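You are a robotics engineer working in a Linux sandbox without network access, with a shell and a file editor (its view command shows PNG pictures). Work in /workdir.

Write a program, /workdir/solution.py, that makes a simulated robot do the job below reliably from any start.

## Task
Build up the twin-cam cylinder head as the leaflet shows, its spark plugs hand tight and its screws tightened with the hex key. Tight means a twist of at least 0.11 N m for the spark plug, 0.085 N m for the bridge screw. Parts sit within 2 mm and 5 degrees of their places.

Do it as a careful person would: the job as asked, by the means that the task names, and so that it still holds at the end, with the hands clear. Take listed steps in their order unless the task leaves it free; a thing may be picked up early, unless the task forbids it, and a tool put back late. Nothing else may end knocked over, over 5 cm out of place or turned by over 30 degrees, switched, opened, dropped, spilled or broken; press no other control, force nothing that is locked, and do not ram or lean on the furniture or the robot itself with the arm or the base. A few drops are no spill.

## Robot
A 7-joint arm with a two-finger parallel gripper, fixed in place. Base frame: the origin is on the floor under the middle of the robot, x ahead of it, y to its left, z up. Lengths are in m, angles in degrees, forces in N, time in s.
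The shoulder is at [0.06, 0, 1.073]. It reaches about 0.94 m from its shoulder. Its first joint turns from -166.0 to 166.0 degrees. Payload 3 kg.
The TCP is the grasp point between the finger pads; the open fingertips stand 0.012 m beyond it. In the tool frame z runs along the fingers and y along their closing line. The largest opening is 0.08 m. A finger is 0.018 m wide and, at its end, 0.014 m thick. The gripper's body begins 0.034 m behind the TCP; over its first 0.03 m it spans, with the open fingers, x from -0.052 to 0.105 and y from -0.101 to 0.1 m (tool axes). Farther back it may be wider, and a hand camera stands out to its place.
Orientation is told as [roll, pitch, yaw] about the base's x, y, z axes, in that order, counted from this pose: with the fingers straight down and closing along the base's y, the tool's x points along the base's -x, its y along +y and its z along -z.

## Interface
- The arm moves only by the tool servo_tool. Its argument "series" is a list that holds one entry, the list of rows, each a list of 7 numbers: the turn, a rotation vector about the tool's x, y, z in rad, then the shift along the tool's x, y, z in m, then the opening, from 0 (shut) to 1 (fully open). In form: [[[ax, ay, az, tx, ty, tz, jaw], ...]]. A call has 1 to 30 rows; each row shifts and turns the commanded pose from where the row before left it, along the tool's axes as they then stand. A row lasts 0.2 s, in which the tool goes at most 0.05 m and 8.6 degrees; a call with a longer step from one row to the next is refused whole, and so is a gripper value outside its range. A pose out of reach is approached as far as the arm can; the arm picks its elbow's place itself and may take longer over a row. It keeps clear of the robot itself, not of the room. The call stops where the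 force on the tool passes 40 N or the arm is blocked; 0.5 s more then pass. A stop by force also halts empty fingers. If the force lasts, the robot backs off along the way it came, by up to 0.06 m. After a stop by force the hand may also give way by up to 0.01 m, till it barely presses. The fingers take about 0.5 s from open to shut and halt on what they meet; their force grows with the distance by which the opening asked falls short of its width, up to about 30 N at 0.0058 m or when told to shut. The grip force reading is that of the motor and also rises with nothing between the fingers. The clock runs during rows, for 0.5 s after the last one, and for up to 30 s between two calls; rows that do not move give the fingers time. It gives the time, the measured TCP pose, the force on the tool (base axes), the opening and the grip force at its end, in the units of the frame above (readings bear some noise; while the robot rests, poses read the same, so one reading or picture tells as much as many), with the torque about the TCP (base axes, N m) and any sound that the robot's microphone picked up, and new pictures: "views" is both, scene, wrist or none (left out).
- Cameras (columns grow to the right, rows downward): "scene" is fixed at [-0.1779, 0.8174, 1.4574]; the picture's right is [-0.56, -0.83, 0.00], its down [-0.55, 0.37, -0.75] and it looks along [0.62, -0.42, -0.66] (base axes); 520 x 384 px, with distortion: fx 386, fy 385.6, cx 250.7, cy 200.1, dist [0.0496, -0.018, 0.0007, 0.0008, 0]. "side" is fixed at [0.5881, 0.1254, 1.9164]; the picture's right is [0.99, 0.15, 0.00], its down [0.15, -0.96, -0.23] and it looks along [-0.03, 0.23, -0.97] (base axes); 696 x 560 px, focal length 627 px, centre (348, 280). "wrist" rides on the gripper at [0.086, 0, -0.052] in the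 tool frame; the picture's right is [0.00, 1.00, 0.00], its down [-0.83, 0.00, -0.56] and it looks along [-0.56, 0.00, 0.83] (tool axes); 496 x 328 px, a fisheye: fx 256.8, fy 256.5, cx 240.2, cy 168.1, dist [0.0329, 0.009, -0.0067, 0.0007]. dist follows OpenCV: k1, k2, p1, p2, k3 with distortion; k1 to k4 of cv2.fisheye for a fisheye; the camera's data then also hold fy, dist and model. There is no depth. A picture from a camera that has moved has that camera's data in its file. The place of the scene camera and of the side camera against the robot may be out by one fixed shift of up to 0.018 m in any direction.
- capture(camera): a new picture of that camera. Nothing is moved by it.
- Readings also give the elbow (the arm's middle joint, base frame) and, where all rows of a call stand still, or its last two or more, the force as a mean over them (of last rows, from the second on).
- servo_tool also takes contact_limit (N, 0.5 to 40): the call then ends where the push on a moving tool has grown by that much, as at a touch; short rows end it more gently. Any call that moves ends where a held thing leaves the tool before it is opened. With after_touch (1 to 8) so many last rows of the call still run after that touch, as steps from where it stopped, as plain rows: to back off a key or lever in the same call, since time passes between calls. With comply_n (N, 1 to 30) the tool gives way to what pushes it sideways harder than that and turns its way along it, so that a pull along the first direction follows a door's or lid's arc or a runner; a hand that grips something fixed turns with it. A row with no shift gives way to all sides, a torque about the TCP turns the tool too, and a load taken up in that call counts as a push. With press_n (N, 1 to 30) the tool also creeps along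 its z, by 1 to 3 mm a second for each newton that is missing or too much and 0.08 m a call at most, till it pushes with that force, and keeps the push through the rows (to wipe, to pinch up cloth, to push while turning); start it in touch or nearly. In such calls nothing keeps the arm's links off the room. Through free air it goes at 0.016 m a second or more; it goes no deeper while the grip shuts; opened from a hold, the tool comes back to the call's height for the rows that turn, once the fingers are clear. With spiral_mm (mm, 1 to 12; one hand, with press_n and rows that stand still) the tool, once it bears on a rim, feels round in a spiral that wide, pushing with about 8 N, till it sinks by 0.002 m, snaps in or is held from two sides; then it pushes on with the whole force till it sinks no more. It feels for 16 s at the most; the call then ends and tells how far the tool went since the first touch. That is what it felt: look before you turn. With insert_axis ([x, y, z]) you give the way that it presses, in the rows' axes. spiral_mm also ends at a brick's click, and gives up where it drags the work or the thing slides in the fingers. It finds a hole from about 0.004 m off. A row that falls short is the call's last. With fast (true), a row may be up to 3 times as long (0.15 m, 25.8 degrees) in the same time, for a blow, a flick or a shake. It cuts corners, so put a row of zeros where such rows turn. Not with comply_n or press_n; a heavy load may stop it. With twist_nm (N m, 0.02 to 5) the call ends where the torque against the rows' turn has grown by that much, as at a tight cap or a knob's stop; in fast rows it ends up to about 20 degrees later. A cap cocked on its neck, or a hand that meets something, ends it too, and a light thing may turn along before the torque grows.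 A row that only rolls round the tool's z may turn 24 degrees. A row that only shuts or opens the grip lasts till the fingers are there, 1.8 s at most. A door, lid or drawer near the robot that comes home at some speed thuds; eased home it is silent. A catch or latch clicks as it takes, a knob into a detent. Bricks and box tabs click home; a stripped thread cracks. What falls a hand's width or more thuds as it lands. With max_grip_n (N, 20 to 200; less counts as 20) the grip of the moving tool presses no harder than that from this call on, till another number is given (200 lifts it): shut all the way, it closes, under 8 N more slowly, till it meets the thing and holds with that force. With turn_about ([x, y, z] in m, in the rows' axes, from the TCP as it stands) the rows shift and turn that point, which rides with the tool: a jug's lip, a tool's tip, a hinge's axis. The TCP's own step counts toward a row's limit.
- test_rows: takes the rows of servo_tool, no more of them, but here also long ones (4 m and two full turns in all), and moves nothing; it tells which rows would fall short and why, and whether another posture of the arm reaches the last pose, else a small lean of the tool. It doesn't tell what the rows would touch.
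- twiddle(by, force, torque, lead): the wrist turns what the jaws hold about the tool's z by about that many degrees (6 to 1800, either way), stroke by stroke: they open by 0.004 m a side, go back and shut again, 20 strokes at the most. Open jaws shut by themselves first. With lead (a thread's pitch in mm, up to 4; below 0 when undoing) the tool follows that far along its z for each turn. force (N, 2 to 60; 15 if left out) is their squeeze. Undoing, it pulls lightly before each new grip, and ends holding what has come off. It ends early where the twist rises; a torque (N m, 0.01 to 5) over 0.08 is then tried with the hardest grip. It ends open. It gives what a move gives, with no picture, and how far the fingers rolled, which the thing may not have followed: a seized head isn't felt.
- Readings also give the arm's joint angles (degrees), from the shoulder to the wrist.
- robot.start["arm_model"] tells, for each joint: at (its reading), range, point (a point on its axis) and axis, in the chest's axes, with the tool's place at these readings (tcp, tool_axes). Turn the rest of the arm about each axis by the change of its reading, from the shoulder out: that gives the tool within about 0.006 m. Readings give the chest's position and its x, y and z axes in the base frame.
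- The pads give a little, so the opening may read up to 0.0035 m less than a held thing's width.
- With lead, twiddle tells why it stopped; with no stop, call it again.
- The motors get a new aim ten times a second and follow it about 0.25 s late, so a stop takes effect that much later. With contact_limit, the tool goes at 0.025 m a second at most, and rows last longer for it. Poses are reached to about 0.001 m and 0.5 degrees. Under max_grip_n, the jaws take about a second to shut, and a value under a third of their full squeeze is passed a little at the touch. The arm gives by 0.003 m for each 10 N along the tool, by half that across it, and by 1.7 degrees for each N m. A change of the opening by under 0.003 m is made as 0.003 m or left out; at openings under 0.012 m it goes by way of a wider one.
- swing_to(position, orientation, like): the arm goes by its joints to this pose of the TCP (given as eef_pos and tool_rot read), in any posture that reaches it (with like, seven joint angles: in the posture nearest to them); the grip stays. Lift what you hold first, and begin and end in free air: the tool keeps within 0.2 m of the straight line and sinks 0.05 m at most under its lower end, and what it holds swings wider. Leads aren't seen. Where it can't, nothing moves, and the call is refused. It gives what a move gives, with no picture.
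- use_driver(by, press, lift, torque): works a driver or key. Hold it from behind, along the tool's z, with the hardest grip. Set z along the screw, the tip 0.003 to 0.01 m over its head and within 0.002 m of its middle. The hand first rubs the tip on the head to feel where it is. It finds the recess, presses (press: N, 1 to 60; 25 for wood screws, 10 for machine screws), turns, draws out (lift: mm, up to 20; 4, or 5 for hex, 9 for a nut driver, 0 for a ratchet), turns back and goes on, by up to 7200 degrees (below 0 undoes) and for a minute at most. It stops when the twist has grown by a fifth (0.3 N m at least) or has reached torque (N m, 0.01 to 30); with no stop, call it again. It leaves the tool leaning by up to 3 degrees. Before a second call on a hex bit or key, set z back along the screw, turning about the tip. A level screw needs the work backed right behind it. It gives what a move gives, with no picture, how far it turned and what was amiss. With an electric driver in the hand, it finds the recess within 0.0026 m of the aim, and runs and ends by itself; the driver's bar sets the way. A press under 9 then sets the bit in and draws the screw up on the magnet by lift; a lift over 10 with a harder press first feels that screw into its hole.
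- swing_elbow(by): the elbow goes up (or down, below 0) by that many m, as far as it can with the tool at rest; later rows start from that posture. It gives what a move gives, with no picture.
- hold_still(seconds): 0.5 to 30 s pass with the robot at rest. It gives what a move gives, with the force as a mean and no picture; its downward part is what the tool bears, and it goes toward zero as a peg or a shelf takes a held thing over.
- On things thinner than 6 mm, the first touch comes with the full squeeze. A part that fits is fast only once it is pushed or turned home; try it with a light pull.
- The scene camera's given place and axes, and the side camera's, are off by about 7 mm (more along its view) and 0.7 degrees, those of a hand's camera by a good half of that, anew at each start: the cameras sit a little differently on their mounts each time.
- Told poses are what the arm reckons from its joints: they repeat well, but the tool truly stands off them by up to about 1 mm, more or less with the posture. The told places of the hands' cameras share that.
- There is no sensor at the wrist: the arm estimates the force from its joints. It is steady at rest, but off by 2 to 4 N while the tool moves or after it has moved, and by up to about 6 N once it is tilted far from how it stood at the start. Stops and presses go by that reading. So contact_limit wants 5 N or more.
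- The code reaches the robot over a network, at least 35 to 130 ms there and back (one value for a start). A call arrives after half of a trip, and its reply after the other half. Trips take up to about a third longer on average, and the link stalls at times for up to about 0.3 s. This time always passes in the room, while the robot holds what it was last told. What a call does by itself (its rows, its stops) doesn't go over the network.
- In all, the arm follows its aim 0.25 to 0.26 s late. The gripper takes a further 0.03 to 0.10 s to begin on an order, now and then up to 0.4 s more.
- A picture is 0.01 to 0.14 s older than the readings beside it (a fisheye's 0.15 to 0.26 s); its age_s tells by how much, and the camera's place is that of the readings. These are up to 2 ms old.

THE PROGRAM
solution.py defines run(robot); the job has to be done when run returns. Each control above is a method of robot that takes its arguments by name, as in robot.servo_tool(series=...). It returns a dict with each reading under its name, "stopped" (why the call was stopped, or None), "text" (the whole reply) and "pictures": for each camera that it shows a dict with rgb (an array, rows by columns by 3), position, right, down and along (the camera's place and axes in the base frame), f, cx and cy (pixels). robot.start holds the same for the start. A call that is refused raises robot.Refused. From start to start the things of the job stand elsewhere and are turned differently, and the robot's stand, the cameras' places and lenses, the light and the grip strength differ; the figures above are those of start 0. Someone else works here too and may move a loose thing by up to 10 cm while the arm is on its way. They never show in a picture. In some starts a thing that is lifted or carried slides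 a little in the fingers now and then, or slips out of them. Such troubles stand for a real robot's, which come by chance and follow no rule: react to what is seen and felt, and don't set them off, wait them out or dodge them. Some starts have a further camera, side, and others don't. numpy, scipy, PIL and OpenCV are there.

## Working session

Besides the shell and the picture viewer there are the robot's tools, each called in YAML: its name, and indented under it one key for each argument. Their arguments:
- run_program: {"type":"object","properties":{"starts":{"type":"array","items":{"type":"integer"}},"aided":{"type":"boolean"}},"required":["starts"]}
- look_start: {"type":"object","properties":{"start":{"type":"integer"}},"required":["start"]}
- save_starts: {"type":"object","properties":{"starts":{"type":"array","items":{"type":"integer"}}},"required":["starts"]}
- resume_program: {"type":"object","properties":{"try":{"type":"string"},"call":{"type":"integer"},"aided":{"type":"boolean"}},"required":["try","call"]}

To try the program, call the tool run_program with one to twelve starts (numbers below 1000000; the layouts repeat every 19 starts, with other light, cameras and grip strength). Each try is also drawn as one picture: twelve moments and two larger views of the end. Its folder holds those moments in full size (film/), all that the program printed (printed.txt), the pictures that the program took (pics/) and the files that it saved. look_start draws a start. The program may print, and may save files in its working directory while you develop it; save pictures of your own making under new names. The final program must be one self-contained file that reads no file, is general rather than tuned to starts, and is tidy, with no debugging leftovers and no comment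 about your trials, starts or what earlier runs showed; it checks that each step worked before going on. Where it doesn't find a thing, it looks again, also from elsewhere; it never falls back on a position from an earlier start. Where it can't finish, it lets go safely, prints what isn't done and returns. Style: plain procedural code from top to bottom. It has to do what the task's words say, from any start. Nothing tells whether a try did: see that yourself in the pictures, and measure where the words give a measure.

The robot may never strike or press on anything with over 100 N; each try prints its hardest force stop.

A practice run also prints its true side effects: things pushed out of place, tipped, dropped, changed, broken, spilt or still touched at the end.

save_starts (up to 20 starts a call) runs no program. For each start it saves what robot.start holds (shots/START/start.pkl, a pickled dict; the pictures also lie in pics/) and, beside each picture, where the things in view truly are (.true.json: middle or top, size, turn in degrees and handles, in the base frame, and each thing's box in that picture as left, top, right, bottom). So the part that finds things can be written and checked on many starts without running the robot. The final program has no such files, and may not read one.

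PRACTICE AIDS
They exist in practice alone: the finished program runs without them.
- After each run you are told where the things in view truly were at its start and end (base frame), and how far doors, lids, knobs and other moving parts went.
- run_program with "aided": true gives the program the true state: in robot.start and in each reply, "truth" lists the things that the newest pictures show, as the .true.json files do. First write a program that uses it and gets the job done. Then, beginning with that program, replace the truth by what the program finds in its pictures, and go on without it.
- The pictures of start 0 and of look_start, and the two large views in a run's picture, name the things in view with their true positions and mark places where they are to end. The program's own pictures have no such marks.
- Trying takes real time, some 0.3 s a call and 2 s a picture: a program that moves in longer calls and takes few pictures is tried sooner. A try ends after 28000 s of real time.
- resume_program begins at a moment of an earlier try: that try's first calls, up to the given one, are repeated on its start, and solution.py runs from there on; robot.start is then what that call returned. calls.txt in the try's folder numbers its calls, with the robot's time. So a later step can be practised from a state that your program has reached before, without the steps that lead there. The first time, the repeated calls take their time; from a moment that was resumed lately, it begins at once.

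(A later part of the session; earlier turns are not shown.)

```bash
cd /workdir && cat src/40_head* src/45_find_head*
```

```text
# ---------------------------------------------------------------- the head and the hand's camera
# The head's frame: the origin is in the middle of its deck, x runs along the camshafts, away from
# their gears, and y toward the inlet side.

DECK = 0.082            # the deck's height over the bench
WALL = 0.0225           # the height of the bearing walls, and of the camshafts' axes, over the deck
WALL_X, CAM_Y, SCREW_Y, DOWEL_Y, PLUG_X = 0.088, 0.043, 0.064, 0.019, 0.042
BORE_X = (-0.0595, -0.0245, 0.0245, 0.0595)


def head_marks():
    marks = [ring_marks(np.array([x, side * CAM_Y, -0.0007]), r, LIGHTER, 24)
             for x in BORE_X for side, r in ((1, 0.0154), (-1, 0.0134))]
    for side in (-1, 1):
        marks.append(ring_marks(np.array([side * PLUG_X, 0, -0.0007]), 0.0072, LIGHTER, 24))
        marks.append(rectangle_marks(np.array([0, side * 0.0625, 0]), 0.0065, 0.0052,
                                     unit([1, 0.4, 0] if side > 0 else [0, 0.7, 0.7]), 0.002))
        marks += [ring_marks(np.array([side * WALL_X, y, WALL - 0.0003]), 0.003, LIGHTER, 12) for y in (-SCREW_Y, SCREW_Y)]
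    return np.vstack(marks)


def pad_marks(opening):
    """Where the dark pads meet the white fingers, in the tool's frame."""
    marks = []
    for side in (-1, 1):
        y = side * (opening / 2 + PAD[0])
        marks.append(line_marks((0.009, y, -0.004), (0.009, y, 0.007), side * LIGHTER, 10))
        y = side * (opening / 2 + PAD[1])
        marks.append(line_marks((-0.007, y, PAD[2]), (0.008, y, PAD[2]), side * LIGHTER, 10))
        y = side * opening / 2
        marks.append(line_marks((0.009, y + side * 0.001, PAD[3]), (0.009, y + side * 0.008, PAD[3]), -side * LIGHTER, 6))
    return np.vstack(marks)


PAD = [0.0092, 0.0085, -0.0058, 0.0091]


def mount_camera(cam):
    """Put a picture of the hand's camera in its true place, and mask out the hand."""
    cam['tool'] = cam['told'] @ inverse(room['told mount'])
    cam['pose'] = cam['tool'] @ room['mount']
    clear = np.zeros(cam['rgb'].shape[:2], np.uint8)
    clear[4:-4, 4:-4] = 1
    half = cam['opening'] / 2
    for side in (-1, 1):
        for lump in ([(-0.0005, -0.006), (-0.0005, 0.012), (0.015, 0.012), (0.016, -0.006)],
                     [(0.008, -0.006), (0.016, -0.006), (0.028, -0.022), (0.028, -0.04), (0, -0.04), (0.008, -0.02)]):
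            points = [(x, side * (half + y), z) for y, z in lump for x in (-0.0095, 0.0095)]
            cv2.fillConvexPoly(clear, cv2.convexHull(project(cam, apply(cam['tool'], points)).astype(np.int32)), 0)
    rim = [(-0.02, y, -0.033) for y in np.linspace(-0.11, 0.11, 23)] + [(0.03, y, -0.033) for y in (0.11, 0, -0.11)]
    cv2.fillPoly(clear, [project(cam, apply(cam['tool'], rim)).astype(np.int32)], 0)
    cam['clear'] = cv2.erode(clear, np.ones((3, 3), np.uint8)).astype(np.float32)
    return cam


def look(opening=None):
    """A picture from the hand's camera, with the arm at rest. Empty fingers can be opened to clear the view."""
    if opening and not arm['load'] and arm['jaw'] < 1:
        set_jaws(opening)
    cam = camera(send(still(2), views='wrist')['pictures']['wrist'])
    cam.update(told=cam['pose'], opening=arm['opening'], reading=arm['pose'])
    return mount_camera(cam)


def spot_green_plate(cam):
    """Where a picture shows the head's green base plate, or None."""
    r, g, b = cv2.GaussianBlur(cam['rgb'], (0, 0), 0.8).transpose(2, 0, 1)
    pixels = np.argwhere((g > 1.25 * r) & (g > 1.1 * b) & (g > 20))[:, ::-1]
    points = on_level(cam, pixels, room['bench'] + 0.005)
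    points = points[(radius(points) < 1.0) & (radius(points) > 0.25), :2]
    if len(points) < 60:
        return None
    points = points[np.linalg.norm(points - np.median(points, 0), axis=1) < 0.25]
    return np.array([*cv2.minEnclosingCircle(points.astype(np.float32))[0], room['bench'] + DECK]) if len(points) > 50 else None


def match_deck(cam, guess):
    """The head's rough pose from the pattern of its bores, and how well that pattern matches."""
    patch = grid(0.074, 0.07, 0.002)
    pattern = np.ones(patch.shape[:2], np.float32)
    for x, y, r, shade in ([(x, CAM_Y, 0.0155, 0.5) for x in BORE_X] + [(x, -CAM_Y, 0.0135, 0.5) for x in BORE_X]
                           + [(x, 0, 0.007, 0.1) for x in (-PLUG_X, PLUG_X)]):
        pattern[np.linalg.norm(patch - [x, y, 0], axis=2) < r] = shade
    pattern, grey, best = cv2.GaussianBlur(pattern, (0, 0), 1), cam['rgb'].min(2), (0, None)
    for yaw in range(0, 180, 2):
        area = apply(shift(guess) @ turn(Z, yaw), grid(0.2, 0.2, 0.002))
        match = cv2.matchTemplate(sample(grey, project(cam, area)), pattern, cv2.TM_CCOEFF_NORMED)
        row, column = np.unravel_index(match.argmax(), match.shape)
        if match[row, column] > best[0]:
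            best = match[row, column], shift(area[row + len(patch) // 2, column + len(patch[0]) // 2]) @ turn(Z, yaw)
    if best[1] is None:
        return best
    label = grid(0.006, 0.006, 0.002)
    inlet, exhaust = (sample(cam['rgb'], project(cam, apply(best[1], label + [0, y, 0]))).mean((0, 1)) for y in (0.0625, -0.0625))
    return best[0], best[1] @ turn(Z, 0 if (exhaust - inlet) @ WARMER > 0 else 180)


def calibrate(cams):
    """Find the camera's true mount and the head's pose together, from the bores and the finger pads in all pictures."""
    marks = head_marks()
    mounts = np.array([inverse(cam['reading']) @ cam['told'] for cam in cams])
    room['told mount'] = frame(Rotation.from_matrix(mounts[:, :3, :3]).mean().as_matrix(), mounts[:, :3, 3].mean(0))
    for first in (True, False, False):
        seen, shares = [], []
        for cam in map(mount_camera, cams):
            pads, whole = pad_marks(cam['opening']), dict(cam, clear=np.ones_like(cam['clear']))
            for view, outline, pose, slack in ((cam, marks, room['head'], (0.01, 0.01, 0.01, 1, 1, 2)),
                                               (whole, pads, cam['tool'], (0.008, 0.008, 0.008, 0.1, 0.1, 0.5))):
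                if first:
                    middle = apply(pose, outline[:, :3].mean(0))
                    way = rays(view, project(view, middle) + best_shift(view, outline, pose, 32))
                    eye = cam['pose'][:3, 3]
                    pose = shift(eye + way * np.linalg.norm(middle - eye) - middle) @ pose
                pose, share = fit_pose([view], lambda eye: outline, pose, slack, (9, 6, 4, 2.5, 2) if first else (3, 2))
                pixels, across, _, found = find_edges(view, outline, pose, 2)
                if share > 0.4:
                    seen.append((cam, outline is pads, outline[found, :3], pixels[found], across[found]))
                shares.append(share)

        def misses(x):
            mount, head = room['mount'] @ nudge(x), room['head'] @ nudge([*x[6:9], 0, 0, x[9]])
            parts = [((project(dict(cam, pose=cam['tool'] @ mount), apply(cam['tool'] if on_hand else head, points)) - pixels)
                      * across).sum(1) * (1.5 if on_hand else 1) for cam, on_hand, points, pixels, across in seen]
            return np.concatenate(parts + [x * 50])

        x = least_squares(misses, np.zeros(10), loss='soft_l1', f_scale=0.7, x_scale=0.001).x
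        room['mount'], room['head'] = room['mount'] @ nudge(x), room['head'] @ nudge([*x[6:9], 0, 0, x[9]])
    room['bench'] = room['head'][2, 3] - DECK
    return np.median(shares) > 0.5 and np.median(np.abs(misses(np.zeros(10)))) < 0.8


def viewpoint(target, distance, spin=0.0, lean=0.0):
    """The tool pose at which the hand's camera looks at a point from this distance."""
    pose = posture(target, spin, lean)
    return shift(-pose[:3, :3] @ apply(room['mount'], distance * Z)) @ pose


def start_up(robot):
    start = robot.start
    arm.update(robot=robot, model=start['arm_model'], chest=np.array(start['chest position']), jaw=1.0, load=None, failed=[], aim=np.eye(4))
    take_readings(start)
    room['bench'] = 0.74
    room['told mount'] = room['mount'] = inverse(arm['pose']) @ camera(start['pictures']['wrist'])['pose']


def find_head():
    guess = spot_green_plate(camera(arm['robot'].start['pictures']['scene']))
    travel(viewpoint(guess, 0.32, 0, -10), 0.21)
    cams = [look()]
    score, room['head'] = match_deck(cams[0], guess)
    middle = room['head'][:3, 3]
    for spin in (-100, -30, 45, 120, 195):
        travel(posture(middle + 0.1 * Z, spin), 0.21) if spin == -100 else move(posture(middle + 0.1 * Z, spin))
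        cams.append(look())
    move(posture(middle + 0.1 * Z, 90))
    for leans in ((25, 15), (-25, -15, -5)):
        views = [viewpoint(middle, 0.2, 0, lean) for lean in leans]
        move(views[solve_joints(views)[1].argmax()])
        cams.append(look())
    good = calibrate(cams)
    learn_wood(cams)
    things.append(dict(kind='head', pose=room['head'], fitted=True))
    return good
```

```bash
cd /workdir && cat src/50_survey*
```

```text
# ---------------------------------------------------------------- finding things on the bench

def lying(height, pitch):
    return shift(0, 0, height) @ turn(Y, pitch)


# For each kind, in the order of the search: how many there are, and the ways in which it rests on the bench.
STOCK = {
    'leaflet': (1, [shift(0, 0, 0)]),
    'key': (1, [shift(0, 0, 0.112)]),
    'inlet cam': (1, [shift(0, 0, 0.036), lying(0.018, 4)]),
    'exhaust cam': (1, [shift(0, 0, 0.036), lying(0.018, 4)]),
    'block': (1, [shift(0, 0, 0)]),
    'rack': (1, [shift(0, 0, 0)]),
    'bridge': (2, [shift(0, 0, 0)]),
    'plug': (2, [lying(0.010, 90) @ shift(0, 0, -0.038)]),
    'large tappet': (4, [shift(0, 0, 0)]),
    'small tappet': (4, [shift(0, 0, 0)]),
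    'screw': (4, [lying(0.0043, 84) @ shift(0, 0, -0.0155)]),
}
CAMS = 'inlet cam', 'exhaust cam'
TAPPETS = 'large tappet', 'small tappet'
RODS = 'plug', 'screw'
ROUND = TAPPETS + RODS


def hues(rgb):
    """Redness, blueness and brightness, on a log scale."""
    level = np.log(rgb + 2)
    return level[..., 0] - level[..., 1], level[..., 2] - level[..., 1], level.mean(-1)


def learn_wood(cams):
    spots = apply(room['head'], grid(0.5, 0.15, 0.005) - [0, 0.04, DECK])
    red, blue, _ = hues(np.vstack([sample(cam['rgb'], project(cam, spots))[sample(cam['clear'], project(cam, spots)) > 0.99] for cam in cams]))
    yellowish = (blue < -0.2) & (red > 0.05) & (red < 0.5)
    room['wood'] = np.percentile(red[yellowish], 40), np.median(blue[yellowish])


def sort_colours(cam):
    """One layer for each colour, told against the bench's wood; all are zero where the picture does not count."""
    red, blue, light = hues(cv2.GaussianBlur(cam['rgb'], (0, 0), 0.6))
    red, blue = red - room['wood'][0], blue - room['wood'][1]
    wooden = np.hypot(red, blue) < 0.06
    light = light - (np.clip(np.median(light[wooden]), 4.3, 5.0) if wooden.sum() > 2000 else 4.7)
    grey, lit = blue - red > 0.28, light > -1.3
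    label = np.select([red > 0.5, lit & (blue > 0.65), lit & (red < -0.38) & (blue < 0.28), (light < -1.05) | (grey & (light < -0.55)),
                       grey, blue > 0.15, red > 0.07], [RED, BLUE, GREEN, BLACK, STEEL, FLOOR, BROWN], WOOD)
    cam['colours'] = np.eye(len(COLOURS), dtype=np.float32)[label] * cam['clear'][..., None]


def blank_out(cams, thing):
    """Take a thing that is known out of the pictures' colour layers. Bases, on which others may lie, stay."""
    for cam in cams:
        cover = np.zeros(cam['clear'].shape, np.uint8)
        for part in SHAPES[thing['kind']]:
            points = apply(thing['pose'], np.vstack([part['corners'], part['edges'][:, :3]]))
            points = points[angle(points - cam['pose'][:3, 3], cam['pose'][:3, 2]) < 80]
            if len(points) and (part['colour'] not in (BROWN, GREEN) or thing['kind'] == 'stand'):
                cv2.fillConvexPoly(cover, cv2.convexHull(project(cam, points).round().astype(np.int32)), 1)
        cam['colours'][cv2.dilate(cover, np.ones((3, 3), np.uint8)) > 0] = 0


def colour_map(cams, spots):
    """The share of each colour at a grid of points, from the pictures that look most squarely down on them."""
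    votes = np.zeros(spots.shape[:2] + (len(COLOURS),), np.float32)
    for cam in cams:
        square = np.clip(-unit(spots - cam['pose'][:3, 3])[..., 2], 0, 1)
        rows, columns = np.flatnonzero((square > 0.55).any(1)), np.flatnonzero((square > 0.55).any(0))
        if len(rows):
            part = np.s_[rows[0]:rows[-1] + 1, columns[0]:columns[-1] + 1]
            votes[part] += sample(cam['colours'], project(cam, spots[part])) * square[part][..., None] ** 12
    return votes / (votes.sum(2, keepdims=True) + 0.002)


def top_view(kind, rest, step):
    """A resting thing from above, as weights for its colours and for the rim around it, and its mean height."""
    corners = apply(rest, corners_of(kind))
    half = step * np.ceil((np.linalg.norm(corners[:, :2], axis=1).max() + 0.007) / step)
    above = grid(half, half, step) + Z
    far, colour = cast(SHAPES[kind], apply(inverse(rest), above), -rest[2, :3])
    inside = np.isfinite(far)
    if kind == 'leaflet':
        inside &= above[..., 1] < 0.03
    colour[(colour == WHITE) | (colour == MIRROR)] = STEEL
    gap = step * cv2.distanceTransform(np.uint8(~inside), cv2.DIST_L2, 3)
    layers = {c: inside & (colour == c) for c in np.unique(colour[inside])}
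    layers['rim'] = (gap > 0.0025) & (gap < 0.007) & ~np.isfinite(far)
    total = sum(layer.sum() ** 0.5 for layer in layers.values())
    return {c: np.float32(layer / layer.sum() ** 0.5 / total) for c, layer in layers.items()}, np.mean(1 - far[inside])


def likely_poses(cams, kind, zone):
    """Where the pictures look like a thing of this kind, as scores and poses, the best first."""
    found, step = [], 0.0015 if size_of(kind) < 0.1 else 0.003
    for rest in STOCK[kind][1]:
        layers, height = top_view(kind, rest, step)
        spots = apply(zone['pose'], grid(*zone['half'], step) + height * Z)
        shares = colour_map(cams, spots)
        unknown = 1 - shares.sum(2)
        maps = {c: shares[..., c] for c in layers if c != 'rim'}
        maps['rim'] = shares[..., WOOD] + shares[..., GREEN] + (0 if BROWN in maps else shares[..., BROWN] + 0.5 * shares[..., FLOOR])
        size = len(layers['rim'])
        best, best_yaw = np.zeros(unknown.shape), np.zeros(unknown.shape)
        for yaw in {'leaflet': range(-20, 21, 2), 'large tappet': [0], 'small tappet': [0]}.get(kind, range(0, 360, 10 if size_of(kind) < 0.1 else 4)):
            turned = cv2.getRotationMatrix2D((size // 2, size // 2), -yaw, 1)
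            score = sum(cv2.filter2D(maps[c] + 0.5 * unknown, -1, cv2.warpAffine(layer, turned, (size, size)))
                        for c, layer in layers.items())
            best_yaw[score > best] = yaw
            best = np.maximum(best, score)
        for _ in range(STOCK[kind][0] + 3):
            row, column = np.unravel_index(best.argmax(), best.shape)
            found.append((best[row, column], shift(spots[row, column] - height * Z) @ frame(zone['pose'][:3, :3]) @ turn(Z, best_yaw[row, column]) @ rest))
            cv2.circle(best, (int(column), int(row)), 8, 0, -1)
    return sorted(found, key=lambda item: -item[0])


def best_views(cams, kind, pose, n=4):
    """The pictures that show a thing best, without what other things hide."""
    points = apply(pose, corners_of(kind)[::3])[None]
    views = [dict(cam, clear=cam['colours'].sum(2)) for cam in cams]
    worth = [sample(view['clear'], project(view, points)).mean() / np.linalg.norm(view['pose'][:3, 3] - pose[:3, 3]) ** 2 for view in views]
    return [views[i] for i in np.argsort(worth)[::-1][:n] if worth[i] > 0.35 * max(worth)]


def upright(kind, pose):
    """A round thing's pose, turned about its own axis so that its y axis is level."""
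    if kind not in ROUND:
        return pose
    down = -pose[2, :3] if abs(pose[2, 2]) < 0.9 else pose[0, :3]
    return pose @ turn(Z, heading(down))


def refit(views, thing, rise=0.0002, tilt=0.1, reaches=(6, 4, 2.5, 2)):
    """Set a thing's pose by its outline in pictures, and tell how well that fits. Its height and tilt may be out by so much."""
    kind, pose = thing['kind'], thing['pose']
    pose, share = fit_pose(views, outline_among(thing, pose), pose, (0.005, 0.005, rise, tilt, tilt, 5), reaches,
                           shift(middle_of(kind, pose)))
    thing['pose'] = upright(kind, pose)
    return share


def fit_roll(views, thing, rolls):
    """Turn a camshaft about its axis so that its lobes stand as the pictures show them."""
    pose, lobes = thing['pose'], SHAPES[thing['kind']][-4:]
    tries = [fit_pose(views, lambda eye: outline_of(lobes, eye), pose @ turn(X, roll), (1e-4, 1e-4, 1e-4, 8, 0.01, 0.01), (3, 2), pose)
             for roll in rolls]
    thing['pose'] = max(tries, key=lambda item: item[1])[0]


def lies_flat(thing):
    """Whether there is bare bench under all of a thing."""
    return headroom(relief(0.001, thing), thing['pose'][None], surface_of(thing['kind'])) > apply(
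        thing['pose'], surface_of(thing['kind']))[:, 2].min() - room['bench'] - 0.001


def locate(views, thing):
    """A thing's exact pose from several pictures, and how well its outline fits. What lies on the bare bench has a known height."""
    kind = thing['kind']
    if kind in CAMS:
        refit(views, thing, 0.003, 4)
        fit_roll(views, thing, range(0, 360, 20))
        return refit(views, thing, 0.001, 1.5)
    if kind in RODS:
        share = refit(views, thing, 0.003, 4)
        if not lies_flat(thing):
            return share
        middle = middle_of(kind, thing['pose'])
        thing['pose'] = shift(*middle[:2], room['bench']) @ turn(Z, heading(thing['pose'][:3, 2])) @ STOCK[kind][1][0]
    return refit(views, thing, 0.001, 3) if kind == 'key' else refit(views, thing)


def of_kind(kind):
    return [thing for thing in things if thing['kind'] == kind]


def missing():
    return [kind for kind in STOCK if len(of_kind(kind)) < STOCK[kind][0]]


def add_thing(cams, thing):
    things.append(thing)
    blank_out(cams, thing)


def forget(thing):
    things[:] = [other for other in things if other is not thing]


def search(cams, zone):
    """Look through pictures for all that is missing."""
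    for cam in cams:
        sort_colours(cam)
    for thing in things:
        blank_out(cams, thing)
    for kind in missing():
        for score, pose in likely_poses(cams, kind, zone):
            if kind not in missing() or score < (0.55 if kind in CAMS else 0.62):
                break
            if any(np.linalg.norm(middle_of(kind, pose) - middle_of(kind, other['pose'])) < 0.01 for other in of_kind(kind)):
                continue
            thing, views = dict(kind=kind, pose=pose, fitted=False), best_views(cams, kind, pose)
            if views and (locate(views, thing) > 0.45 or kind == 'leaflet'):
                add_thing(cams, thing)
        if kind == 'key' and of_kind('key') and not of_kind('stand'):
            key = of_kind('key')[0]['pose']
            add_thing(cams, dict(kind='stand', pose=shift(*key[:2, 3], room['bench']) @ turn(Z, heading(key[:3, 0])), fitted=False))


def overhead(target, height):
    """An easy tool pose whose camera looks down on a point, as squarely as it can."""
    ways = np.array([(spin, lean) for spin in (0, 180) for lean in (-34, -20, 0, 20, 34, 50)])
    views = [viewpoint(target, height, *way) for way in ways]
    joints, reached = solve_joints(views)
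    slant = np.array([angle((view @ room['mount'])[:3, 2], -Z) for view in views])
    return views[np.argmin(slant / 15 + 6 * strain(joints) + abs(ways[:, 0] - spin_of(arm['pose'])) / 300 + 100 * ~reached)]


def survey(rows):
    """Pictures from above of the bench, along rows of (y, height, x's) in the head's frame."""
    cams = []
    for y, height, xs in rows:
        for x in xs:
            spot = apply(room['head'], (x, y, -DECK))
            if radius(spot) < 0.98:
                spot -= unit((spot - SHOULDER) * [1, 1, 0]) * max(0, radius(spot) - 0.85)
                travel(overhead(spot, height), 0.17)
                cams.append(look(0.08))
    return cams


FIRST_ROWS = [(-0.17, 0.27, np.linspace(-0.51, 0.51, 7)), (-0.02, 0.35, (0.42, 0.25, -0.25, -0.42)), (0.12, 0.27, np.linspace(-0.51, 0.51, 7))]
SECOND_ROWS = [(-0.24, 0.22, np.linspace(-0.56, 0.56, 8)), (-0.06, 0.22, np.linspace(-0.56, 0.56, 8)), (0.17, 0.22, np.linspace(-0.56, 0.56, 8))]
```

```bash
cd /workdir && cat src/60_plan* src/65_move*
```

```text
# ---------------------------------------------------------------- room for the hand

MAP = np.array([0.8, 0.5])      # half the size of the height map, in the head's frame; a cell is 1 mm wide
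PLAY = 0.0035                   # how far an open finger stands off the thing that it takes or leaves


def map_frame(slope):
    """Base frame to map. With a slope, the map is sheared: it shows the room for a hand that comes in aslant."""
    shear = np.eye(4)
    shear[:2, 2] = np.negative(slope)
    return shear @ shift(*MAP, DECK) @ inverse(room['head'])


def heights(thing, slope):
    """The cells of the height map that a thing covers, and its heights there over the bench."""
    key = thing['pose'].tobytes(), slope
    if key not in thing.setdefault('mapped', {}):
        pose = map_frame(slope) @ thing['pose']
        corners = apply(pose, corners_of(thing['kind']))[:, :2]
        low, high = (np.clip(ends * 1000, 0, 2000 * MAP).astype(int) for ends in (corners.min(0), corners.max(0) + 0.002))
        cells = np.mgrid[low[0]:high[0], low[1]:high[1], 1000:1001].transpose(1, 2, 3, 0)[:, :, 0] / 1000
        top = 1 - cast(SHAPES[thing['kind']], apply(inverse(pose), cells), -inverse(pose)[:3, 2])[0]
        thing['mapped'][key] = np.s_[low[0]:high[0], low[1]:high[1]], top
    return thing['mapped'][key]


def relief(margin, without=None, slope=(0, 0)):
    """The height map of all things but one, each grown sideways by a margin."""
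    level = np.zeros((2000 * MAP).astype(int), np.float32)
    for thing in things:
        if thing is not without and thing is not arm['load']:
            cells, top = heights(thing, slope)
            level[cells] = np.maximum(level[cells], top)
    return cv2.dilate(level, cv2.getStructuringElement(cv2.MORPH_ELLIPSE, (int(2000 * margin) + 1,) * 2)), map_frame(slope)


def headroom(terrain, poses, points):
    """For each pose, the least height of its points over a height map."""
    level, poses = terrain[0], np.float32(terrain[1] @ poses)
    at = poses[:, :3, :3] @ np.float32(points).swapaxes(-1, -2) + poses[:, :3, 3:]
    rows, columns = (np.clip(at[:, i] * 1000 + 0.5, 0, level.shape[i] - 1).astype(np.int32) for i in (0, 1))
    return (at[:, 2] - level[rows, columns]).min(1)


def skin(low, high, step):
    """Points on the faces of a box that is given in mm."""
    axes = [np.linspace(a, b, int(np.ceil((b - a) / step)) + 1) for a, b in zip(low, high)]
    points = np.stack(np.meshgrid(*axes), -1).reshape(-1, 3)
    return points[((points == low) | (points == high)).any(1)] / 1000


FINGER = np.vstack([skin((-9, 0, -6), (9, 14.5, 12), 3.7), skin((-9, 6, -15), (9, 21, -9), 6), skin((-9, 4, -34), (9, 26, -20), 7)])
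PALM = np.vstack([skin((-20, -101, -68), (20, 101, -34), 10), skin((-35, -101, -100), (35, 101, -75), 14),
                  skin((-52, -22, -82), (-25, 22, -45), 10), skin((30, -19, -100), (108, 19, -66), 13),
                  skin((56, -19, -60), (103, 19, -58), 10), skin((74, -19, -52), (96, 19, -49), 10),
                  skin((-45, -45, -260), (45, 45, -110), 23)])
BALL = 0.06 * unit(skin((-1, -1, -1), (1, 1, 1), 0.7))


def fingers(opening):
    return np.vstack([(FINGER + opening / 2 * Y) * [1, side, 1] for side in (-1, 1)])


def arm_headroom(terrain, joints):
    """The same for the arm's wrist and forearm."""
    points = chain(joints)[2]
    balls = [points[:, 5] + part * (points[:, 3] - points[:, 5]) for part in (0, 0.2, 0.4, 0.7, 1)]
    return headroom(terrain, np.tile(np.eye(4), (len(joints), 1, 1)), np.concatenate([b[:, None] + BALL for b in balls], 1))


def strain(joints):
    """Grows from zero as a posture comes near the ends of the joints' ranges."""
    low, high = np.array(arm['model']['range']).T
    low[3] = 18
    return (np.clip(1 - np.minimum(joints - low, high - joints) / 25, 0, 1) ** 2).sum(1)


def surroundings(thing, slope=(0, 0)):
    """Height maps without a thing, grown by several margins in mm."""
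    return {margin: relief(margin / 1000, thing, slope) for margin in (1, 4, 8, 13)}


def tool_costs(tools, openings, maps):
    """How awkward each of these tool poses is; infinity where the hand has no room or the arm does not reach."""
    cost = (angle(tools[:, :3, 2], -Z) / 35) ** 2 + 4 * np.abs(tools[:, 2, 1])
    good = (tools[:, 2, 2] < -0.45) & (np.abs(tools[:, 2, 1]) < 0.72)
    for opening in np.unique(openings[good]):
        some = np.flatnonzero(good & (openings == opening))
        good[some] = headroom(maps[1], tools[some], fingers(opening)) > 0.0004
        some = some[good[some]]
        cost[some] += sum(weight * (headroom(maps[margin], tools[some], fingers(opening)) < 0) for margin, weight in ((4, 1.5), (8, 0.5)))
    good[good] = headroom(maps[4], tools[good], PALM) > 0.002
    if good.any():
        joints, reached = solve_joints(tools[good])
        cost[good] += 4 * strain(joints) + np.clip(2 - headroom(maps[13], tools[good], PALM) / 0.004, 0, 2)
        good[good] = reached & (arm_headroom(maps[4], joints) > 0.01)
    for tool in arm['failed']:
        cost += 6 * ((np.linalg.norm(tools[:, :3, 3] - tool[:3, 3], axis=1) < 0.02) & (np.abs(tools - tool).max((1, 2)) < 0.3))
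    return np.where(good, cost, np.inf)


# ---------------------------------------------------------------- ways to hold things
# A grip is the tool's pose in the thing's frame, the thing's width there, a cost, and what it is good for:
# to fit the thing into its place, to carry it, to drag it between the fingers, or to press on it with shut fingers.

FIT, CARRY, DRAG, PRESS = range(4)


def grip(middle, closing, pointing, width, cost, use, within=np.eye(4)):
    """The pads' middle lies at a point given in mm. The hand may take it either way round."""
    pose = frame(np.array([np.cross(closing, pointing), closing, pointing]).T, np.array(middle) / 1000) @ shift(0, 0, -0.003)
    return [dict(pose=within @ pose @ turn(Z, half), width=width / 1000, cost=cost, use=use,
                 opening=0.0 if use == PRESS else min(width / 1000 + 2 * PLAY, 0.08)) for half in (0, 180)]


def slanted(degrees, toward=X):
    """Down the z axis, leaning toward another axis."""
    return np.sin(np.radians(degrees)) * toward - np.cos(np.radians(degrees)) * Z


def corner(degrees):
    """How far a pad reaches beyond its middle, in mm, when the hand leans by this much."""
    return 9 * (abs(np.sin(np.radians(degrees))) + abs(np.cos(np.radians(degrees))))


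SLANTS = 0, -15, 15, -30, 30, -43, 43


def stem_grips(at, width, depths, fits):
    """Grips across a plug or a screw; the pads reach past its axis by one of the depths."""
    return [g for n, depth in enumerate(depths) for slant in (35, 45, 55, 70, 90, 110, 125, 135)
            for g in grip((depth - corner(slant), 0, at), Y, slanted(slant), width,
                          1.5 * n + (abs(slant - 45) / 20 if fits and slant < 60 else 0), FIT if fits and slant < 60 and n < 2 else CARRY)]


def skew_grips(kind, at, length, width, skews, tips):
    """Grips at an angle to a lying plug or screw, which turns between the pads; the fingertips end at one of these heights."""
    grips = []
    for skew in skews:
        a = np.radians(abs(skew))
        span = min(length * np.sin(a) + width * np.cos(a), (24 * np.sin(a) + width) / np.cos(a))
        within = inverse(STOCK[kind][1][0]) @ shift(at / 1000, 0, 0) @ turn(Z, skew)
        grips += [g for n, tip in enumerate(tips) for slant in SLANTS
                  for g in grip((0, 0, tip + corner(slant)), Y, slanted(slant), round(span), 3 + n + np.sin(2 * a), CARRY, within)]
    return grips


def press_grips(points, within=np.eye(4)):
    """The shut fingertips on top of a thing, at one of these points in mm."""
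    return [g for point in points for yaw in range(0, 180, 15) for slant in SLANTS
            for g in grip((0, 0, corner(slant)), Y, slanted(slant), 0, 3, PRESS,
                          within @ shift(np.array(point) / 1000) @ turn(Z, yaw) @ shift(offset(slant) / 1000, 0, 0))]


def offset(slant):
    """Where the pads' middle lies, in mm, from the lowest edge of fingertips that lean by this much."""
    return 9 * np.sign(slant) * (np.cos(np.radians(slant)) - abs(np.sin(np.radians(slant))))


def tappet_grips(width):
    return ([g for slant in (0, 10, 20, 30, 40) for g in grip((0, 0, 11.7 + corner(slant)), Y, slanted(slant), width, 0, FIT)]
            + [g for slant in (15, 30, 45, 90, 135, 150) for g in grip((0, 0, 14), Y, slanted(slant), width, 1, CARRY)]
            + grip((-7, 0, 18), Y, slanted(47), width, 3, CARRY)
            + [g for slant in (0, 15) for roll in (-12, 12)
               for g in grip((0, 0, 0), Y, slanted(slant), width + 3, 3, CARRY, shift(0, 0, 0.02) @ turn(X, roll))]
            + [g for slant in (0, 15, 30, 45) for g in grip((offset(slant), 0, 24 + corner(slant)), Y, slanted(slant), 0, 3, PRESS)])


def cam_grips():
    stations = [(1 if slant > 20 else -4, slant, 17.6, abs(slant) / 15, FIT) for slant in (0, -15, 15, -30, 30)]
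    stations += [(-42, 0, 17.6, 5, CARRY), (42, 0, 17.6, 5, DRAG), (-88, 0, 22, 5, DRAG), (-86, -20, 22, 5, DRAG)]
    stations += [(90, slant, 22, 5, DRAG) for slant in (20, 0, -20, -40)]
    across = [g for at, slant, width, cost, use in stations for roll in range(0, 360, 6)
              for g in grip((at, 0, 0), Y, slanted(slant), width, cost, use, turn(X, roll))]
    return across + [g for roll in range(-180, 180, 10)
                     for g in grip((0, 0, 18.3), X, -Z, 61.4, 4, CARRY if abs(roll) < 45 else DRAG, turn(X, roll))]


GRIPS = {
    'plug': stem_grips(50, 12, (8.5, 6, 4), True) + stem_grips(27, 21, (8,), False) + stem_grips(59, 12, (6,), False)
            + skew_grips('plug', 7, 76, 19, (-45, -30, -15, 15, 30, 45), (1.5, 6)) + skew_grips('plug', 0, 76, 3, (90,), (1.5, 6))
            + press_grips([(-11, 0, 20), (12, 0, 16), (25, 0, 16)], inverse(STOCK['plug'][1][0])),
    'screw': stem_grips(27.7, 10, (3.9, 2.5), True) + stem_grips(12, 6, (2.7,), False)
             + skew_grips('screw', 0, 31, 10, (-75, -60, -45, -30, -15, 15, 30, 45, 60, 75, 90), (0.8, 2.5))
             + press_grips([(12, 0, 10)], inverse(STOCK['screw'][1][0])),
    'large tappet': tappet_grips(30),
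    'small tappet': tappet_grips(26),
    'inlet cam': cam_grips(),
    'exhaust cam': cam_grips(),
    'bridge': [g for at in (0, -14, 14, -26, 26, -45, 45, -62, 62) for slant in SLANTS
               for g in grip((0, at, 3.5 + corner(slant)), X, slanted(slant, Y), 18, abs(at) / 12 + abs(slant) / 30, FIT if abs(at) < 30 else DRAG)]
              + press_grips([(0, at, 18) for at in (0, -45, 45)]),
    'key': [g for slant in SLANTS + (-53, 53) for g in grip((0, 0, -2), Y, slanted(slant), 16.5, 0, CARRY if slant else FIT)]
           + [g for slant in SLANTS + (-53, 53) for g in grip((0, 0, 0), X, slanted(slant, Y), 73.5, 1, CARRY)],
}


def likenesses(kind, pose):
    """All poses in which a thing looks and fits just as in this one."""
    return np.array([pose @ turn(Z, a) for a in range(0, 360, 10 if kind in ROUND else 360 if kind in CAMS else 180)])


def grip_costs(kind, pose, uses, maps, wanted=True):
    """For each grip on a thing in this pose, its cost and the tool's pose. Only wanted grips with these uses count."""
    poses, openings, costs, use = (np.array([g[key] for g in GRIPS[kind]]) for key in ('pose', 'opening', 'cost', 'use'))
    tools = likenesses(kind, pose)[:, None] @ poses
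    tried = np.zeros(tools.shape[:2], bool) | (np.isin(use, uses) & wanted)
    table = np.full(tried.shape, np.inf)
    table[tried] = tool_costs(tools[tried], np.broadcast_to(openings, tried.shape)[tried], maps)
    return table.min(0) + costs, tools[table.argmin(0), np.arange(len(costs))]


# ---------------------------------------------------------------- getting about

def hand_points():
    """Points on the hand and on what it holds, in the tool's frame."""
    load = [apply(arm['held'], surface_of(arm['load']['kind']))] if arm['load'] else []
    return np.vstack([fingers(arm['opening']), PALM] + load)


def route(goal, height):
    """Poses that lead to a goal along the arm's own easy way, at this height over the bench or more, and clear of all that is known."""
    joints = np.linspace(solve_joints([arm['pose']], [arm['joints']])[0][0], solve_joints([goal])[0][0], 150)
    fine = chain(joints)[0]
    fine[0], fine[-1] = arm['pose'], goal
    level = np.maximum(fine[:, 2, 3], room['bench'] + height)
    if things:
        terrain = relief(0.02)
        clear = np.minimum(headroom(terrain, fine, hand_points()), arm_headroom(terrain, joints))
        level = maximum_filter1d(np.maximum(level, fine[:, 2, 3] + 0.02 - clear), 15)
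    fine[:, 2, 3] = np.minimum(np.maximum.accumulate(level), np.maximum.accumulate(level[::-1])[::-1])
    poses = [fine[0]]
    for pose in fine:
        off, askew = apart(poses[-1], pose)
        if off > 0.03 or askew > 6.3:
            poses.append(pose)
    return poses + [fine[-1]]


def travel(goal, height=0.0):
    """Go over everything on the bench, and down to a pose. Where the arm's posture is in the way, it swings round high up."""
    try:
        move(*route(goal, height), goal)
    except Trouble:
        check_grip()
        high = [shift(0, 0, max(0, room['bench'] + 0.34 - pose[2, 3])) @ pose for pose in (arm['pose'], goal)]
        send(rows_along(high[:1]))
        angles = Rotation.from_matrix((high[1] @ DOWN)[:3, :3]).as_euler('xyz', degrees=True)
        call('swing_to', position=high[1][:3, 3].tolist(), orientation=angles.tolist(), like=solve_joints(high[1:])[0][0].tolist())
        move(high[1], goal)


def pictures_of(place, distance, n):
    """Pictures of a place from n sides that differ as much as can be."""
    views = np.array([viewpoint(place, distance + extra, spin, lean)
                      for extra in (0, 0.07) for spin in (-90, 0, 90, 180) for lean in (-20, 0, 20, 35, 50)])
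    sights = (views @ room['mount'])[:, :3, 2]
    costs = tool_costs(views, np.full(len(views), 0.08), surroundings(None)) + np.repeat([0, 3], len(views) // 2)
    costs += angle(sights, -Z) / 20 + np.array([abs(spin_of(view) - spin_of(arm['pose'])) for view in views]) / 200
    cams, spread = [], np.full(len(views), 45.0)
    for _ in range(n):
        best = np.argmin(costs - spread / 6)
        if np.isinf(costs[best]):
            raise Trouble('there is no room to look')
        travel(views[best], 0.1)
        cams.append(look(0.08))
        spread = np.minimum(spread, angle(sights, sights[best]))
    return cams


def take_stock(rows):
    search(survey(rows), dict(pose=room['head'] @ shift(0, -0.02, -DECK), half=(0.66, 0.32)))


def find_again(thing):
    """A thing is not where it was thought to be: look for it near there."""
    forget(thing)
    place = np.array([*middle_of(thing['kind'], thing['pose'])[:2], room['bench']])
    search(pictures_of(place, 0.24, 3), dict(pose=shift(place), half=(0.24, 0.24)))


def loose(kind):
    """The things of a kind that are still to be fitted. If none is known, the whole bench is searched."""
    for rows in (FIRST_ROWS, SECOND_ROWS, None):
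        found = [thing for thing in of_kind(kind) if not thing['fitted']]
        if found:
            return found
        if rows is None:
            raise Lost('no %s is to be found' % kind)
        take_stock(rows)
```

```bash
cd /workdir && cat src/70_handle* src/80_job*
```

```text
# ---------------------------------------------------------------- taking and putting

def check_grip():
    if arm['load'] and arm['opening'] < arm['width'] - 0.003:
        raise Trouble('the %s has slipped out of the fingers' % arm['load']['kind'])


def approach(thing, tool, opening, way=Z):
    """Look at a thing from above, and bring the fingers down to it. Gives False if it is not just where it was thought to be."""
    kind, before = thing['kind'], thing['pose']
    arm['aim'] = tool
    clear = headroom(relief(0.004), tool[None], np.vstack([fingers(0.08), PALM]))[0]
    above = shift(max(0.045, 0.008 - clear) * way)
    travel(above @ tool)
    if refit([look(0.08)], thing, reaches=(10, 6, 4, 2)) < 0.45:
        thing['pose'] = before
        find_again(thing)
        return False
    off, askew = apart(before, thing['pose'])
    if off > 0.002 or askew > 4:
        return False
    tool = thing['pose'] @ inverse(before) @ tool
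    set_jaws(opening)
    move(shift(-0.006 * way) @ above @ tool)
    if lower(tool) > 0.003:
        rise(0.04, way)
        raise Trouble('the fingers met something on the way to the %s' % kind)
    return True


def grasp(thing, grip):
    """Shut the fingers on a thing. They centre it and set it square, but do not shift it along the pads."""
    nominal = inverse(grip['pose'])
    seen = min(inverse(arm['pose']) @ likenesses(thing['kind'], thing['pose']), key=lambda pose: np.abs(pose - nominal).sum())
    error = seen @ grip['pose']
    set_jaws(0)
    if arm['opening'] < 0.003 or not (grip['use'] > FIT or abs(arm['opening'] + 0.0008 - grip['width']) < 0.002):
        set_jaws(grip['opening'])
        rise(0.04)
        find_again(thing)
        raise Trouble('the fingers did not get hold of the %s' % thing['kind'])
    held = shift(error[0, 3], 0, error[2, 3]) @ turn(Y, np.degrees(error[0, 2])) @ nominal
    arm.update(load=thing, grip=grip, held=held, width=arm['opening'])


def slide(cam):
    """How far, in m across the line of sight, a picture shows the load to have moved in the fingers."""
    thing, pose = arm['load'], cam['tool'] @ arm['held']
    seen, share = fit_pose([cam], outline_among(thing, pose), pose, (0.003, 0.0003, 0.003, 0.5, 5, 0.5), (9, 6, 4, 2), cam['tool'])
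    sights = [apply(each, corners_of(thing['kind'])) - cam['pose'][:3, 3] for each in (pose, seen)]
    return (np.radians(angle(*sights)) * np.linalg.norm(sights[0], axis=1)).mean() if share > 0.35 else np.inf


def let_go():
    """Open the fingers a little, and draw them off upward."""
    thing = arm['load']
    thing['pose'] = upright(thing['kind'], arm['pose'] @ arm['held'])
    arm['load'] = None
    set_jaws(max(arm['grip']['opening'], arm['opening'] + 2 * PLAY))
    rise(0.04)


def aimed(tool):
    """A tool pose that was planned for the grip as it should be, set right for the grip as it is."""
    return tool @ inverse(arm['grip']['pose']) @ inverse(arm['held'])


def set_down(tool):
    """Put the load down on the bench, and see how it has come to lie."""
    thing, arm['aim'] = arm['load'], tool
    travel(shift(0, 0, 0.03) @ tool)
    check_grip()
    lower(shift(0, 0, 0.0005) @ tool)
    let_go()
    find_again(thing)


def insert(tool, depth, host=None):
    """Lower the load into a hole, which guides it over the last stretch of this depth, and let go of it there."""
    kind, arm['aim'] = arm['load']['kind'], tool
    travel(shift(0, 0, depth + 0.022) @ aimed(tool))
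    check_grip()
    cam = look()
    if slide(cam) > 0.01:
        raise Trouble('the %s has slid in the fingers' % kind)
    goal = aimed(tool)
    settle(shift(0, 0, depth + 0.004) @ goal)
    if lower(goal) > 0.002:
        push_down(10, spiral_mm=3)
        check_grip()
        if arm['pose'][2, 3] > goal[2, 3] + 0.003:
            rise(depth + 0.02)
            raise Trouble('the %s does not go into its place' % kind)
    let_go()


# ---------------------------------------------------------------- choosing grips and stopovers

def worth(thing, places):
    """How well places on the bench suit a thing that is to be taken from there: clear of others, and in easy reach."""
    level, to_map = relief(0, thing)
    cells = tuple(np.clip(apply(to_map, places)[:, :2] * 1000, 0, np.array(level.shape) - 1).astype(int).T)
    gap = [cv2.distanceTransform(np.uint8(level <= height), cv2.DIST_L2, 3)[cells] / 1000 for height in (0.001, 0.06)]
    inside = -(places[:, :2] @ room['spread'][:, :2].T + room['spread'][:, 2]).max(1)
    half = size_of(thing['kind']) / 2
    return (np.minimum(gap[0] / (half + 0.05), 1) + np.minimum(gap[1] / (half + 0.15), 1) + np.minimum(inside / (half + 0.04), 1)
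            - ((radius(places) - 0.6) / 0.3) ** 2)


def stopovers(thing):
    """Poses in which a thing can be left on the way, to be taken anew."""
    kind = thing['kind']
    if kind == 'key':
        return [block['pose'] @ shift(x, 0, 0.111) @ turn(Z, yaw) for block in of_kind('block') for x in (-0.095, -0.035) for yaw in range(0, 180, 15)]
    places = apply(room['head'], grid(0.5, 0.3, 0.01).reshape(-1, 3) - DECK * Z)
    spot = shift(places[worth(thing, places).argmax()])
    rests = STOCK[kind][1]
    if kind in CAMS:
        rests = [rests[1] @ turn(X, roll) for roll in range(0, 360, 18)]
        rests = [rest for rest in rests if apply(rest, corners_of(kind))[:, 2].min() > -0.001]
    poses = np.array([spot @ turn(Z, yaw) @ rest for rest in rests for yaw in range(0, 360, 90 if kind in CAMS + TAPPETS else 30)])
    return poses[headroom(relief(0.005, thing), poses, surface_of(kind)) > -0.002]


def by_stopovers(thing, to_go):
    """For each grip, the cost of reaching the goal by way of stopovers, and the tool's pose at the first of them."""
    maps = surroundings(thing)
    tables = [grip_costs(thing['kind'], pose, (FIT, CARRY), maps) for pose in stopovers(thing)]
    if not tables:
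        raise Trouble('there is no room to put the %s down' % thing['kind'])
    costs, tools = (np.array(part) for part in zip(*tables))
    onward = to_go
    for _ in range(5):
        total = costs + 5 + (costs + onward).min(1, keepdims=True)
        onward = np.minimum(to_go, total.min(0))
    return total.min(0), tools[total.argmin(0), np.arange(len(to_go))]


def outward(thing):
    """The slope on which the hand leans away from the nearest side of the head."""
    x, y, _ = apply(inverse(room['head']), middle_of(thing['kind'], thing['pose']))
    return (0.8 * np.sign(x), 0) if abs(x) - 0.02 > abs(y) else (0, 0.8 * np.sign(y))


def best_pick(candidates, to_go):
    """The cheapest way to take one of these things, given what each grip costs from there on."""
    best = dict(cost=np.inf)
    for aslant in (False, True):
        for thing in candidates:
            slope = outward(thing) if aslant else (0, 0)
            costs, tools = grip_costs(thing['kind'], thing['pose'], (FIT, CARRY), surroundings(thing, slope), np.isfinite(to_go))
            n = np.argmin(costs + to_go)
            if costs[n] + to_go[n] < best['cost']:
                best = dict(cost=costs[n] + to_go[n], thing=thing, number=n, tool=tools[n], way=room['head'][:3, :3] @ (*slope, 1))
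        if np.isfinite(best['cost']):
            break
    return best


def pick_up(plan):
    thing = plan['thing']
    grip = GRIPS[thing['kind']][plan['number']]
    if not approach(thing, plan['tool'], grip['opening'], plan['way']):
        return False
    grasp(thing, grip)
    rise(0.045 if thing['kind'] == 'key' else 0.025, plan['way'])
    check_grip()
    return True


def fetch(kind, goal, uses=(FIT,)):
    """Take a loose thing in a grip that suits a goal, after moving it to better places if need be. Gives the tool's pose at the goal."""
    for _ in range(16):
        candidates = loose(kind)
        to_go, ends = grip_costs(kind, goal, uses, surroundings(None))
        plan = best_pick([thing for thing in candidates if kind not in RODS or lies_flat(thing)], to_go)
        if plan['cost'] > to_go.min() + 7:
            via, stops = by_stopovers(candidates[0], to_go)
            detour = best_pick(candidates, via)
            if detour['cost'] < plan['cost']:
                if pick_up(detour):
                    stop_over(stops[detour['number']])
                continue
        if np.isinf(plan['cost']):
            dislodge(candidates)
        elif pick_up(plan):
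            return ends[plan['number']]
    raise Trouble('no %s could be taken' % kind)


def stop_over(tool):
    thing = arm['load']
    if thing['kind'] == 'key':
        insert(tool, 0.011)
        locate(pictures_of(middle_of('key', thing['pose']), 0.22, 3), thing)
    else:
        set_down(tool)


# ---------------------------------------------------------------- things that cannot be lifted where they lie

def plan_drag(thing):
    """The best way to drag a thing toward a better place."""
    kind, maps, best = thing['kind'], surroundings(thing), dict(gain=-np.inf)
    costs, tools = grip_costs(kind, thing['pose'], (FIT, CARRY, DRAG, PRESS), maps)
    numbers = [n for n in np.argsort(costs)[:150] if np.isfinite(costs[n])]
    openings = np.array([GRIPS[kind][n]['opening'] for n in numbers])
    ways = np.array([turn(Z, heading(thing['pose'][:3, 2 if kind in RODS else 0]) + yaw)[:3, 0]
                     for yaw in ((-20, 0, 20, 160, 180, 200) if kind in RODS else range(0, 360, 30))])
    lengths = np.arange(0, 0.16, 0.015)
    places = middle_of(kind, thing['pose']) + ways[:, None] * lengths[:, None]
    gains = worth(thing, places.reshape(-1, 3)).reshape(len(ways), -1) - lengths
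    least = min(headroom(maps[1], thing['pose'][None], surface_of(kind))[0], 0) - 0.001
    for way, gain in zip(ways, gains - gains[0, 0]):
        along = costs[numbers] - np.array([GRIPS[kind][n]['cost'] for n in numbers])
        for length, gained in zip(lengths[1:], gain[1:]):
            step = shift(way * length)
            if gain.max() < best['gain'] or not numbers or headroom(maps[1], (step @ thing['pose'])[None], surface_of(kind))[0] < least:
                break
            some = np.isfinite(along)
            along[some] = np.maximum(along[some], tool_costs(step @ tools[numbers][some], openings[some], maps))
            i = np.argmin(along + costs[numbers])
            if gained > 0.02 and gained - 0.01 * (along[i] + costs[numbers[i]]) > best['gain']:
                best = dict(gain=gained - 0.01 * (along[i] + costs[numbers[i]]), thing=thing, grip=GRIPS[kind][numbers[i]], tool=tools[numbers[i]], step=step)
    return best


def drag(plan):
    thing, grip = plan['thing'], plan['grip']
    if not approach(thing, plan['tool'], grip['opening']):
        return
    start = arm['pose']
    if grip['use'] == PRESS:
        push_down(6, still(3) + rows_along([plan['step'] @ start], 0.006))
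    else:
        set_jaws(0)
        send(rows_along([shift(0, 0, 0.002) @ plan['step'] @ start], 0.005), contact_limit=20)
        set_jaws(grip['opening'])
    thing['pose'] = shift(*(arm['pose'] - start)[:2, 3], 0) @ thing['pose']
    rise(0.04)
    find_again(thing)


def dislodge(candidates):
    plan = max(map(plan_drag, candidates), key=lambda plan: plan['gain'])
    if np.isinf(plan['gain']):
        raise Lost('the %s lies where the hand cannot get at it' % candidates[0]['kind'])
    drag(plan)


# ---------------------------------------------------------------- the job

def sits(thing, seat):
    """Whether a picture shows a thing in its seat."""
    thing['pose'] = seat
    share = refit([look(0.08)], thing, 0.001, 1)
    off, askew = apart(upright(thing['kind'], seat), thing['pose'])
    return share > 0.4 and off < 0.002


def press_home(thing, seat):
    """Press a thing down with the shut fingertips; tells whether it then stands at its seat's height."""
    thing['pose'] = seat
    costs, tools = grip_costs(thing['kind'], seat, (PRESS,), surroundings(thing))
    tool = tools[costs.argmin()]
    travel(shift(0, 0, 0.04) @ tool)
    set_jaws(0)
    move(shift(0, 0, 0.02) @ tool)
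    high = lower(shift(0, 0, -0.003) @ tool, 8) - 0.003
    if high > 0.0015:
        push_down(22)
        high = arm['pose'][2, 3] - tool[2, 3]
    rise(0.04)
    return abs(high) < 0.0015


def tighten_plug(thing, seat):
    """Screw a plug in with the fingers; tells whether it has come tight at its seat's height."""
    top = posture(apply(seat, 0.064 * Z), 45)
    travel(shift(0, 0, 0.04) @ top)
    set_jaws(0.04)
    lower(top)
    for _ in range(6):
        reply = call('twiddle', by=1800, force=15, torque=0.2, lead=1.25)
        if reply['stopped']:
            break
    sunk = top[2, 3] - arm['pose'][2, 3]
    set_jaws(0.04)
    rise(0.05)
    return bool(reply['stopped']) and sits(thing, seat)


def install(kind, seat, drop, depth):
    """Fit a part of this kind. It is let go of at some height over its seat, after it has gone in by some depth."""
    tool = fetch(kind, shift(0, 0, drop) @ seat)
    thing = arm['load']
    insert(tool, depth)
    if kind == 'plug':
        good = tighten_plug(thing, seat)
    elif kind in TAPPETS + ('bridge',):
        good = press_home(thing, seat)
    else:
        good = sits(thing, seat)
    thing.update(pose=seat, fitted=True)


def tighten_screw(screw):
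    """Drive a screw home with the key that is in the hand."""
    head = room['head'] @ shift(*apply(inverse(room['head']), screw['pose'][:3, 3])[:2], 0.0465)
    top = head[2, 3] + 0.005
    for _ in range(10):
        tool = posture(head[:3, 3], 45)
        tip = apply(arm['held'], -0.102 * Z)
        tool = shift(head[:3, 3] + (top + 0.005 - head[2, 3]) * Z - tool[:3, :3] @ tip) @ frame(tool[:3, :3])
        travel(shift(0, 0, 0.012) @ tool)
        slide(look())
        settle(tool)
        for _ in range(8):
            reply = call('use_driver', by=3600, press=10, lift=5, torque=0.25)
            if reply['stopped']:
                break
        rise(0.02)
        return


def recover():
    """After a mishap: put down what is held, or look for what has been dropped."""
    arm['failed'].append(arm['aim'])
    thing = arm['load']
    if thing and arm['opening'] < arm['width'] - 0.003:
        thing['pose'], arm['load'] = arm['pose'] @ arm['held'], None
        find_again(thing)
    elif thing:
        number = [g is arm['grip'] for g in GRIPS[thing['kind']]]
        stop_over(by_stopovers(thing, np.zeros(len(number)))[1][np.argmax(number)])


def persist(step, *arguments):
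    for _ in range(6):
        try:
            recover()
            return step(*arguments)
        except Trouble as trouble:
            print('Trying again:', trouble)
    raise Lost('it failed again and again')


def tighten_screws():
    screws = [screw for screw in of_kind('screw') if screw['fitted'] and not screw.get('tight')]
    fetch('key', screws[0]['pose'] @ shift(0, 0, 0.14))
    for screw in screws:
        tighten_screw(screw)
        screw['tight'] = True
    to_go, ends = grip_costs('key', room['key'], (FIT, CARRY), surroundings(None))
    number = np.argmax([g is arm['grip'] for g in GRIPS['key']])
    if np.isinf(to_go[number]):
        stop_over(by_stopovers(arm['load'], to_go)[1][number])
        insert(fetch('key', room['key'], (FIT, CARRY)), 0.03)
    else:
        insert(ends[number], 0.03)


PARTS = ([('plug', (x, 0, -0.012), 0.006, 0.006) for x in (-PLUG_X, PLUG_X)]
         + [('large tappet', (x, CAM_Y, -0.0146), 0.004, 0.0106) for x in BORE_X]
         + [('small tappet', (x, -CAM_Y, -0.0146), 0.004, 0.0106) for x in BORE_X]
         + [('inlet cam', (0, CAM_Y, WALL), 0, 0.011), ('exhaust cam', (0, -CAM_Y, WALL), 0, 0.011)]
         + [('bridge', (x, 0, WALL), 0, 0.0085) for x in (-WALL_X, WALL_X)]
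         + [('screw', (x, y, 0.0207), 0.009, 0.0108) for x in (-WALL_X, WALL_X) for y in (-SCREW_Y, SCREW_Y)])


def prepare(robot):
    start_up(robot)
    find_head()
    take_stock(FIRST_ROWS)
    room['spread'] = ConvexHull([thing['pose'][:2, 3] for thing in things]).equations
    room['key'] = loose('key')[0]['pose']


def build():
    for kind, place, drop, depth in PARTS:
        seat = room['head'] @ shift(place)
        if not any(thing['fitted'] and apart(thing['pose'], seat)[0] < 0.005 for thing in of_kind(kind)):
            persist(install, kind, seat, drop, depth)
    persist(tighten_screws)
    travel(posture(apply(room['head'], (0, -0.1, 0.25)), 0))


def run(robot):
    prepare(robot)
    build()
```

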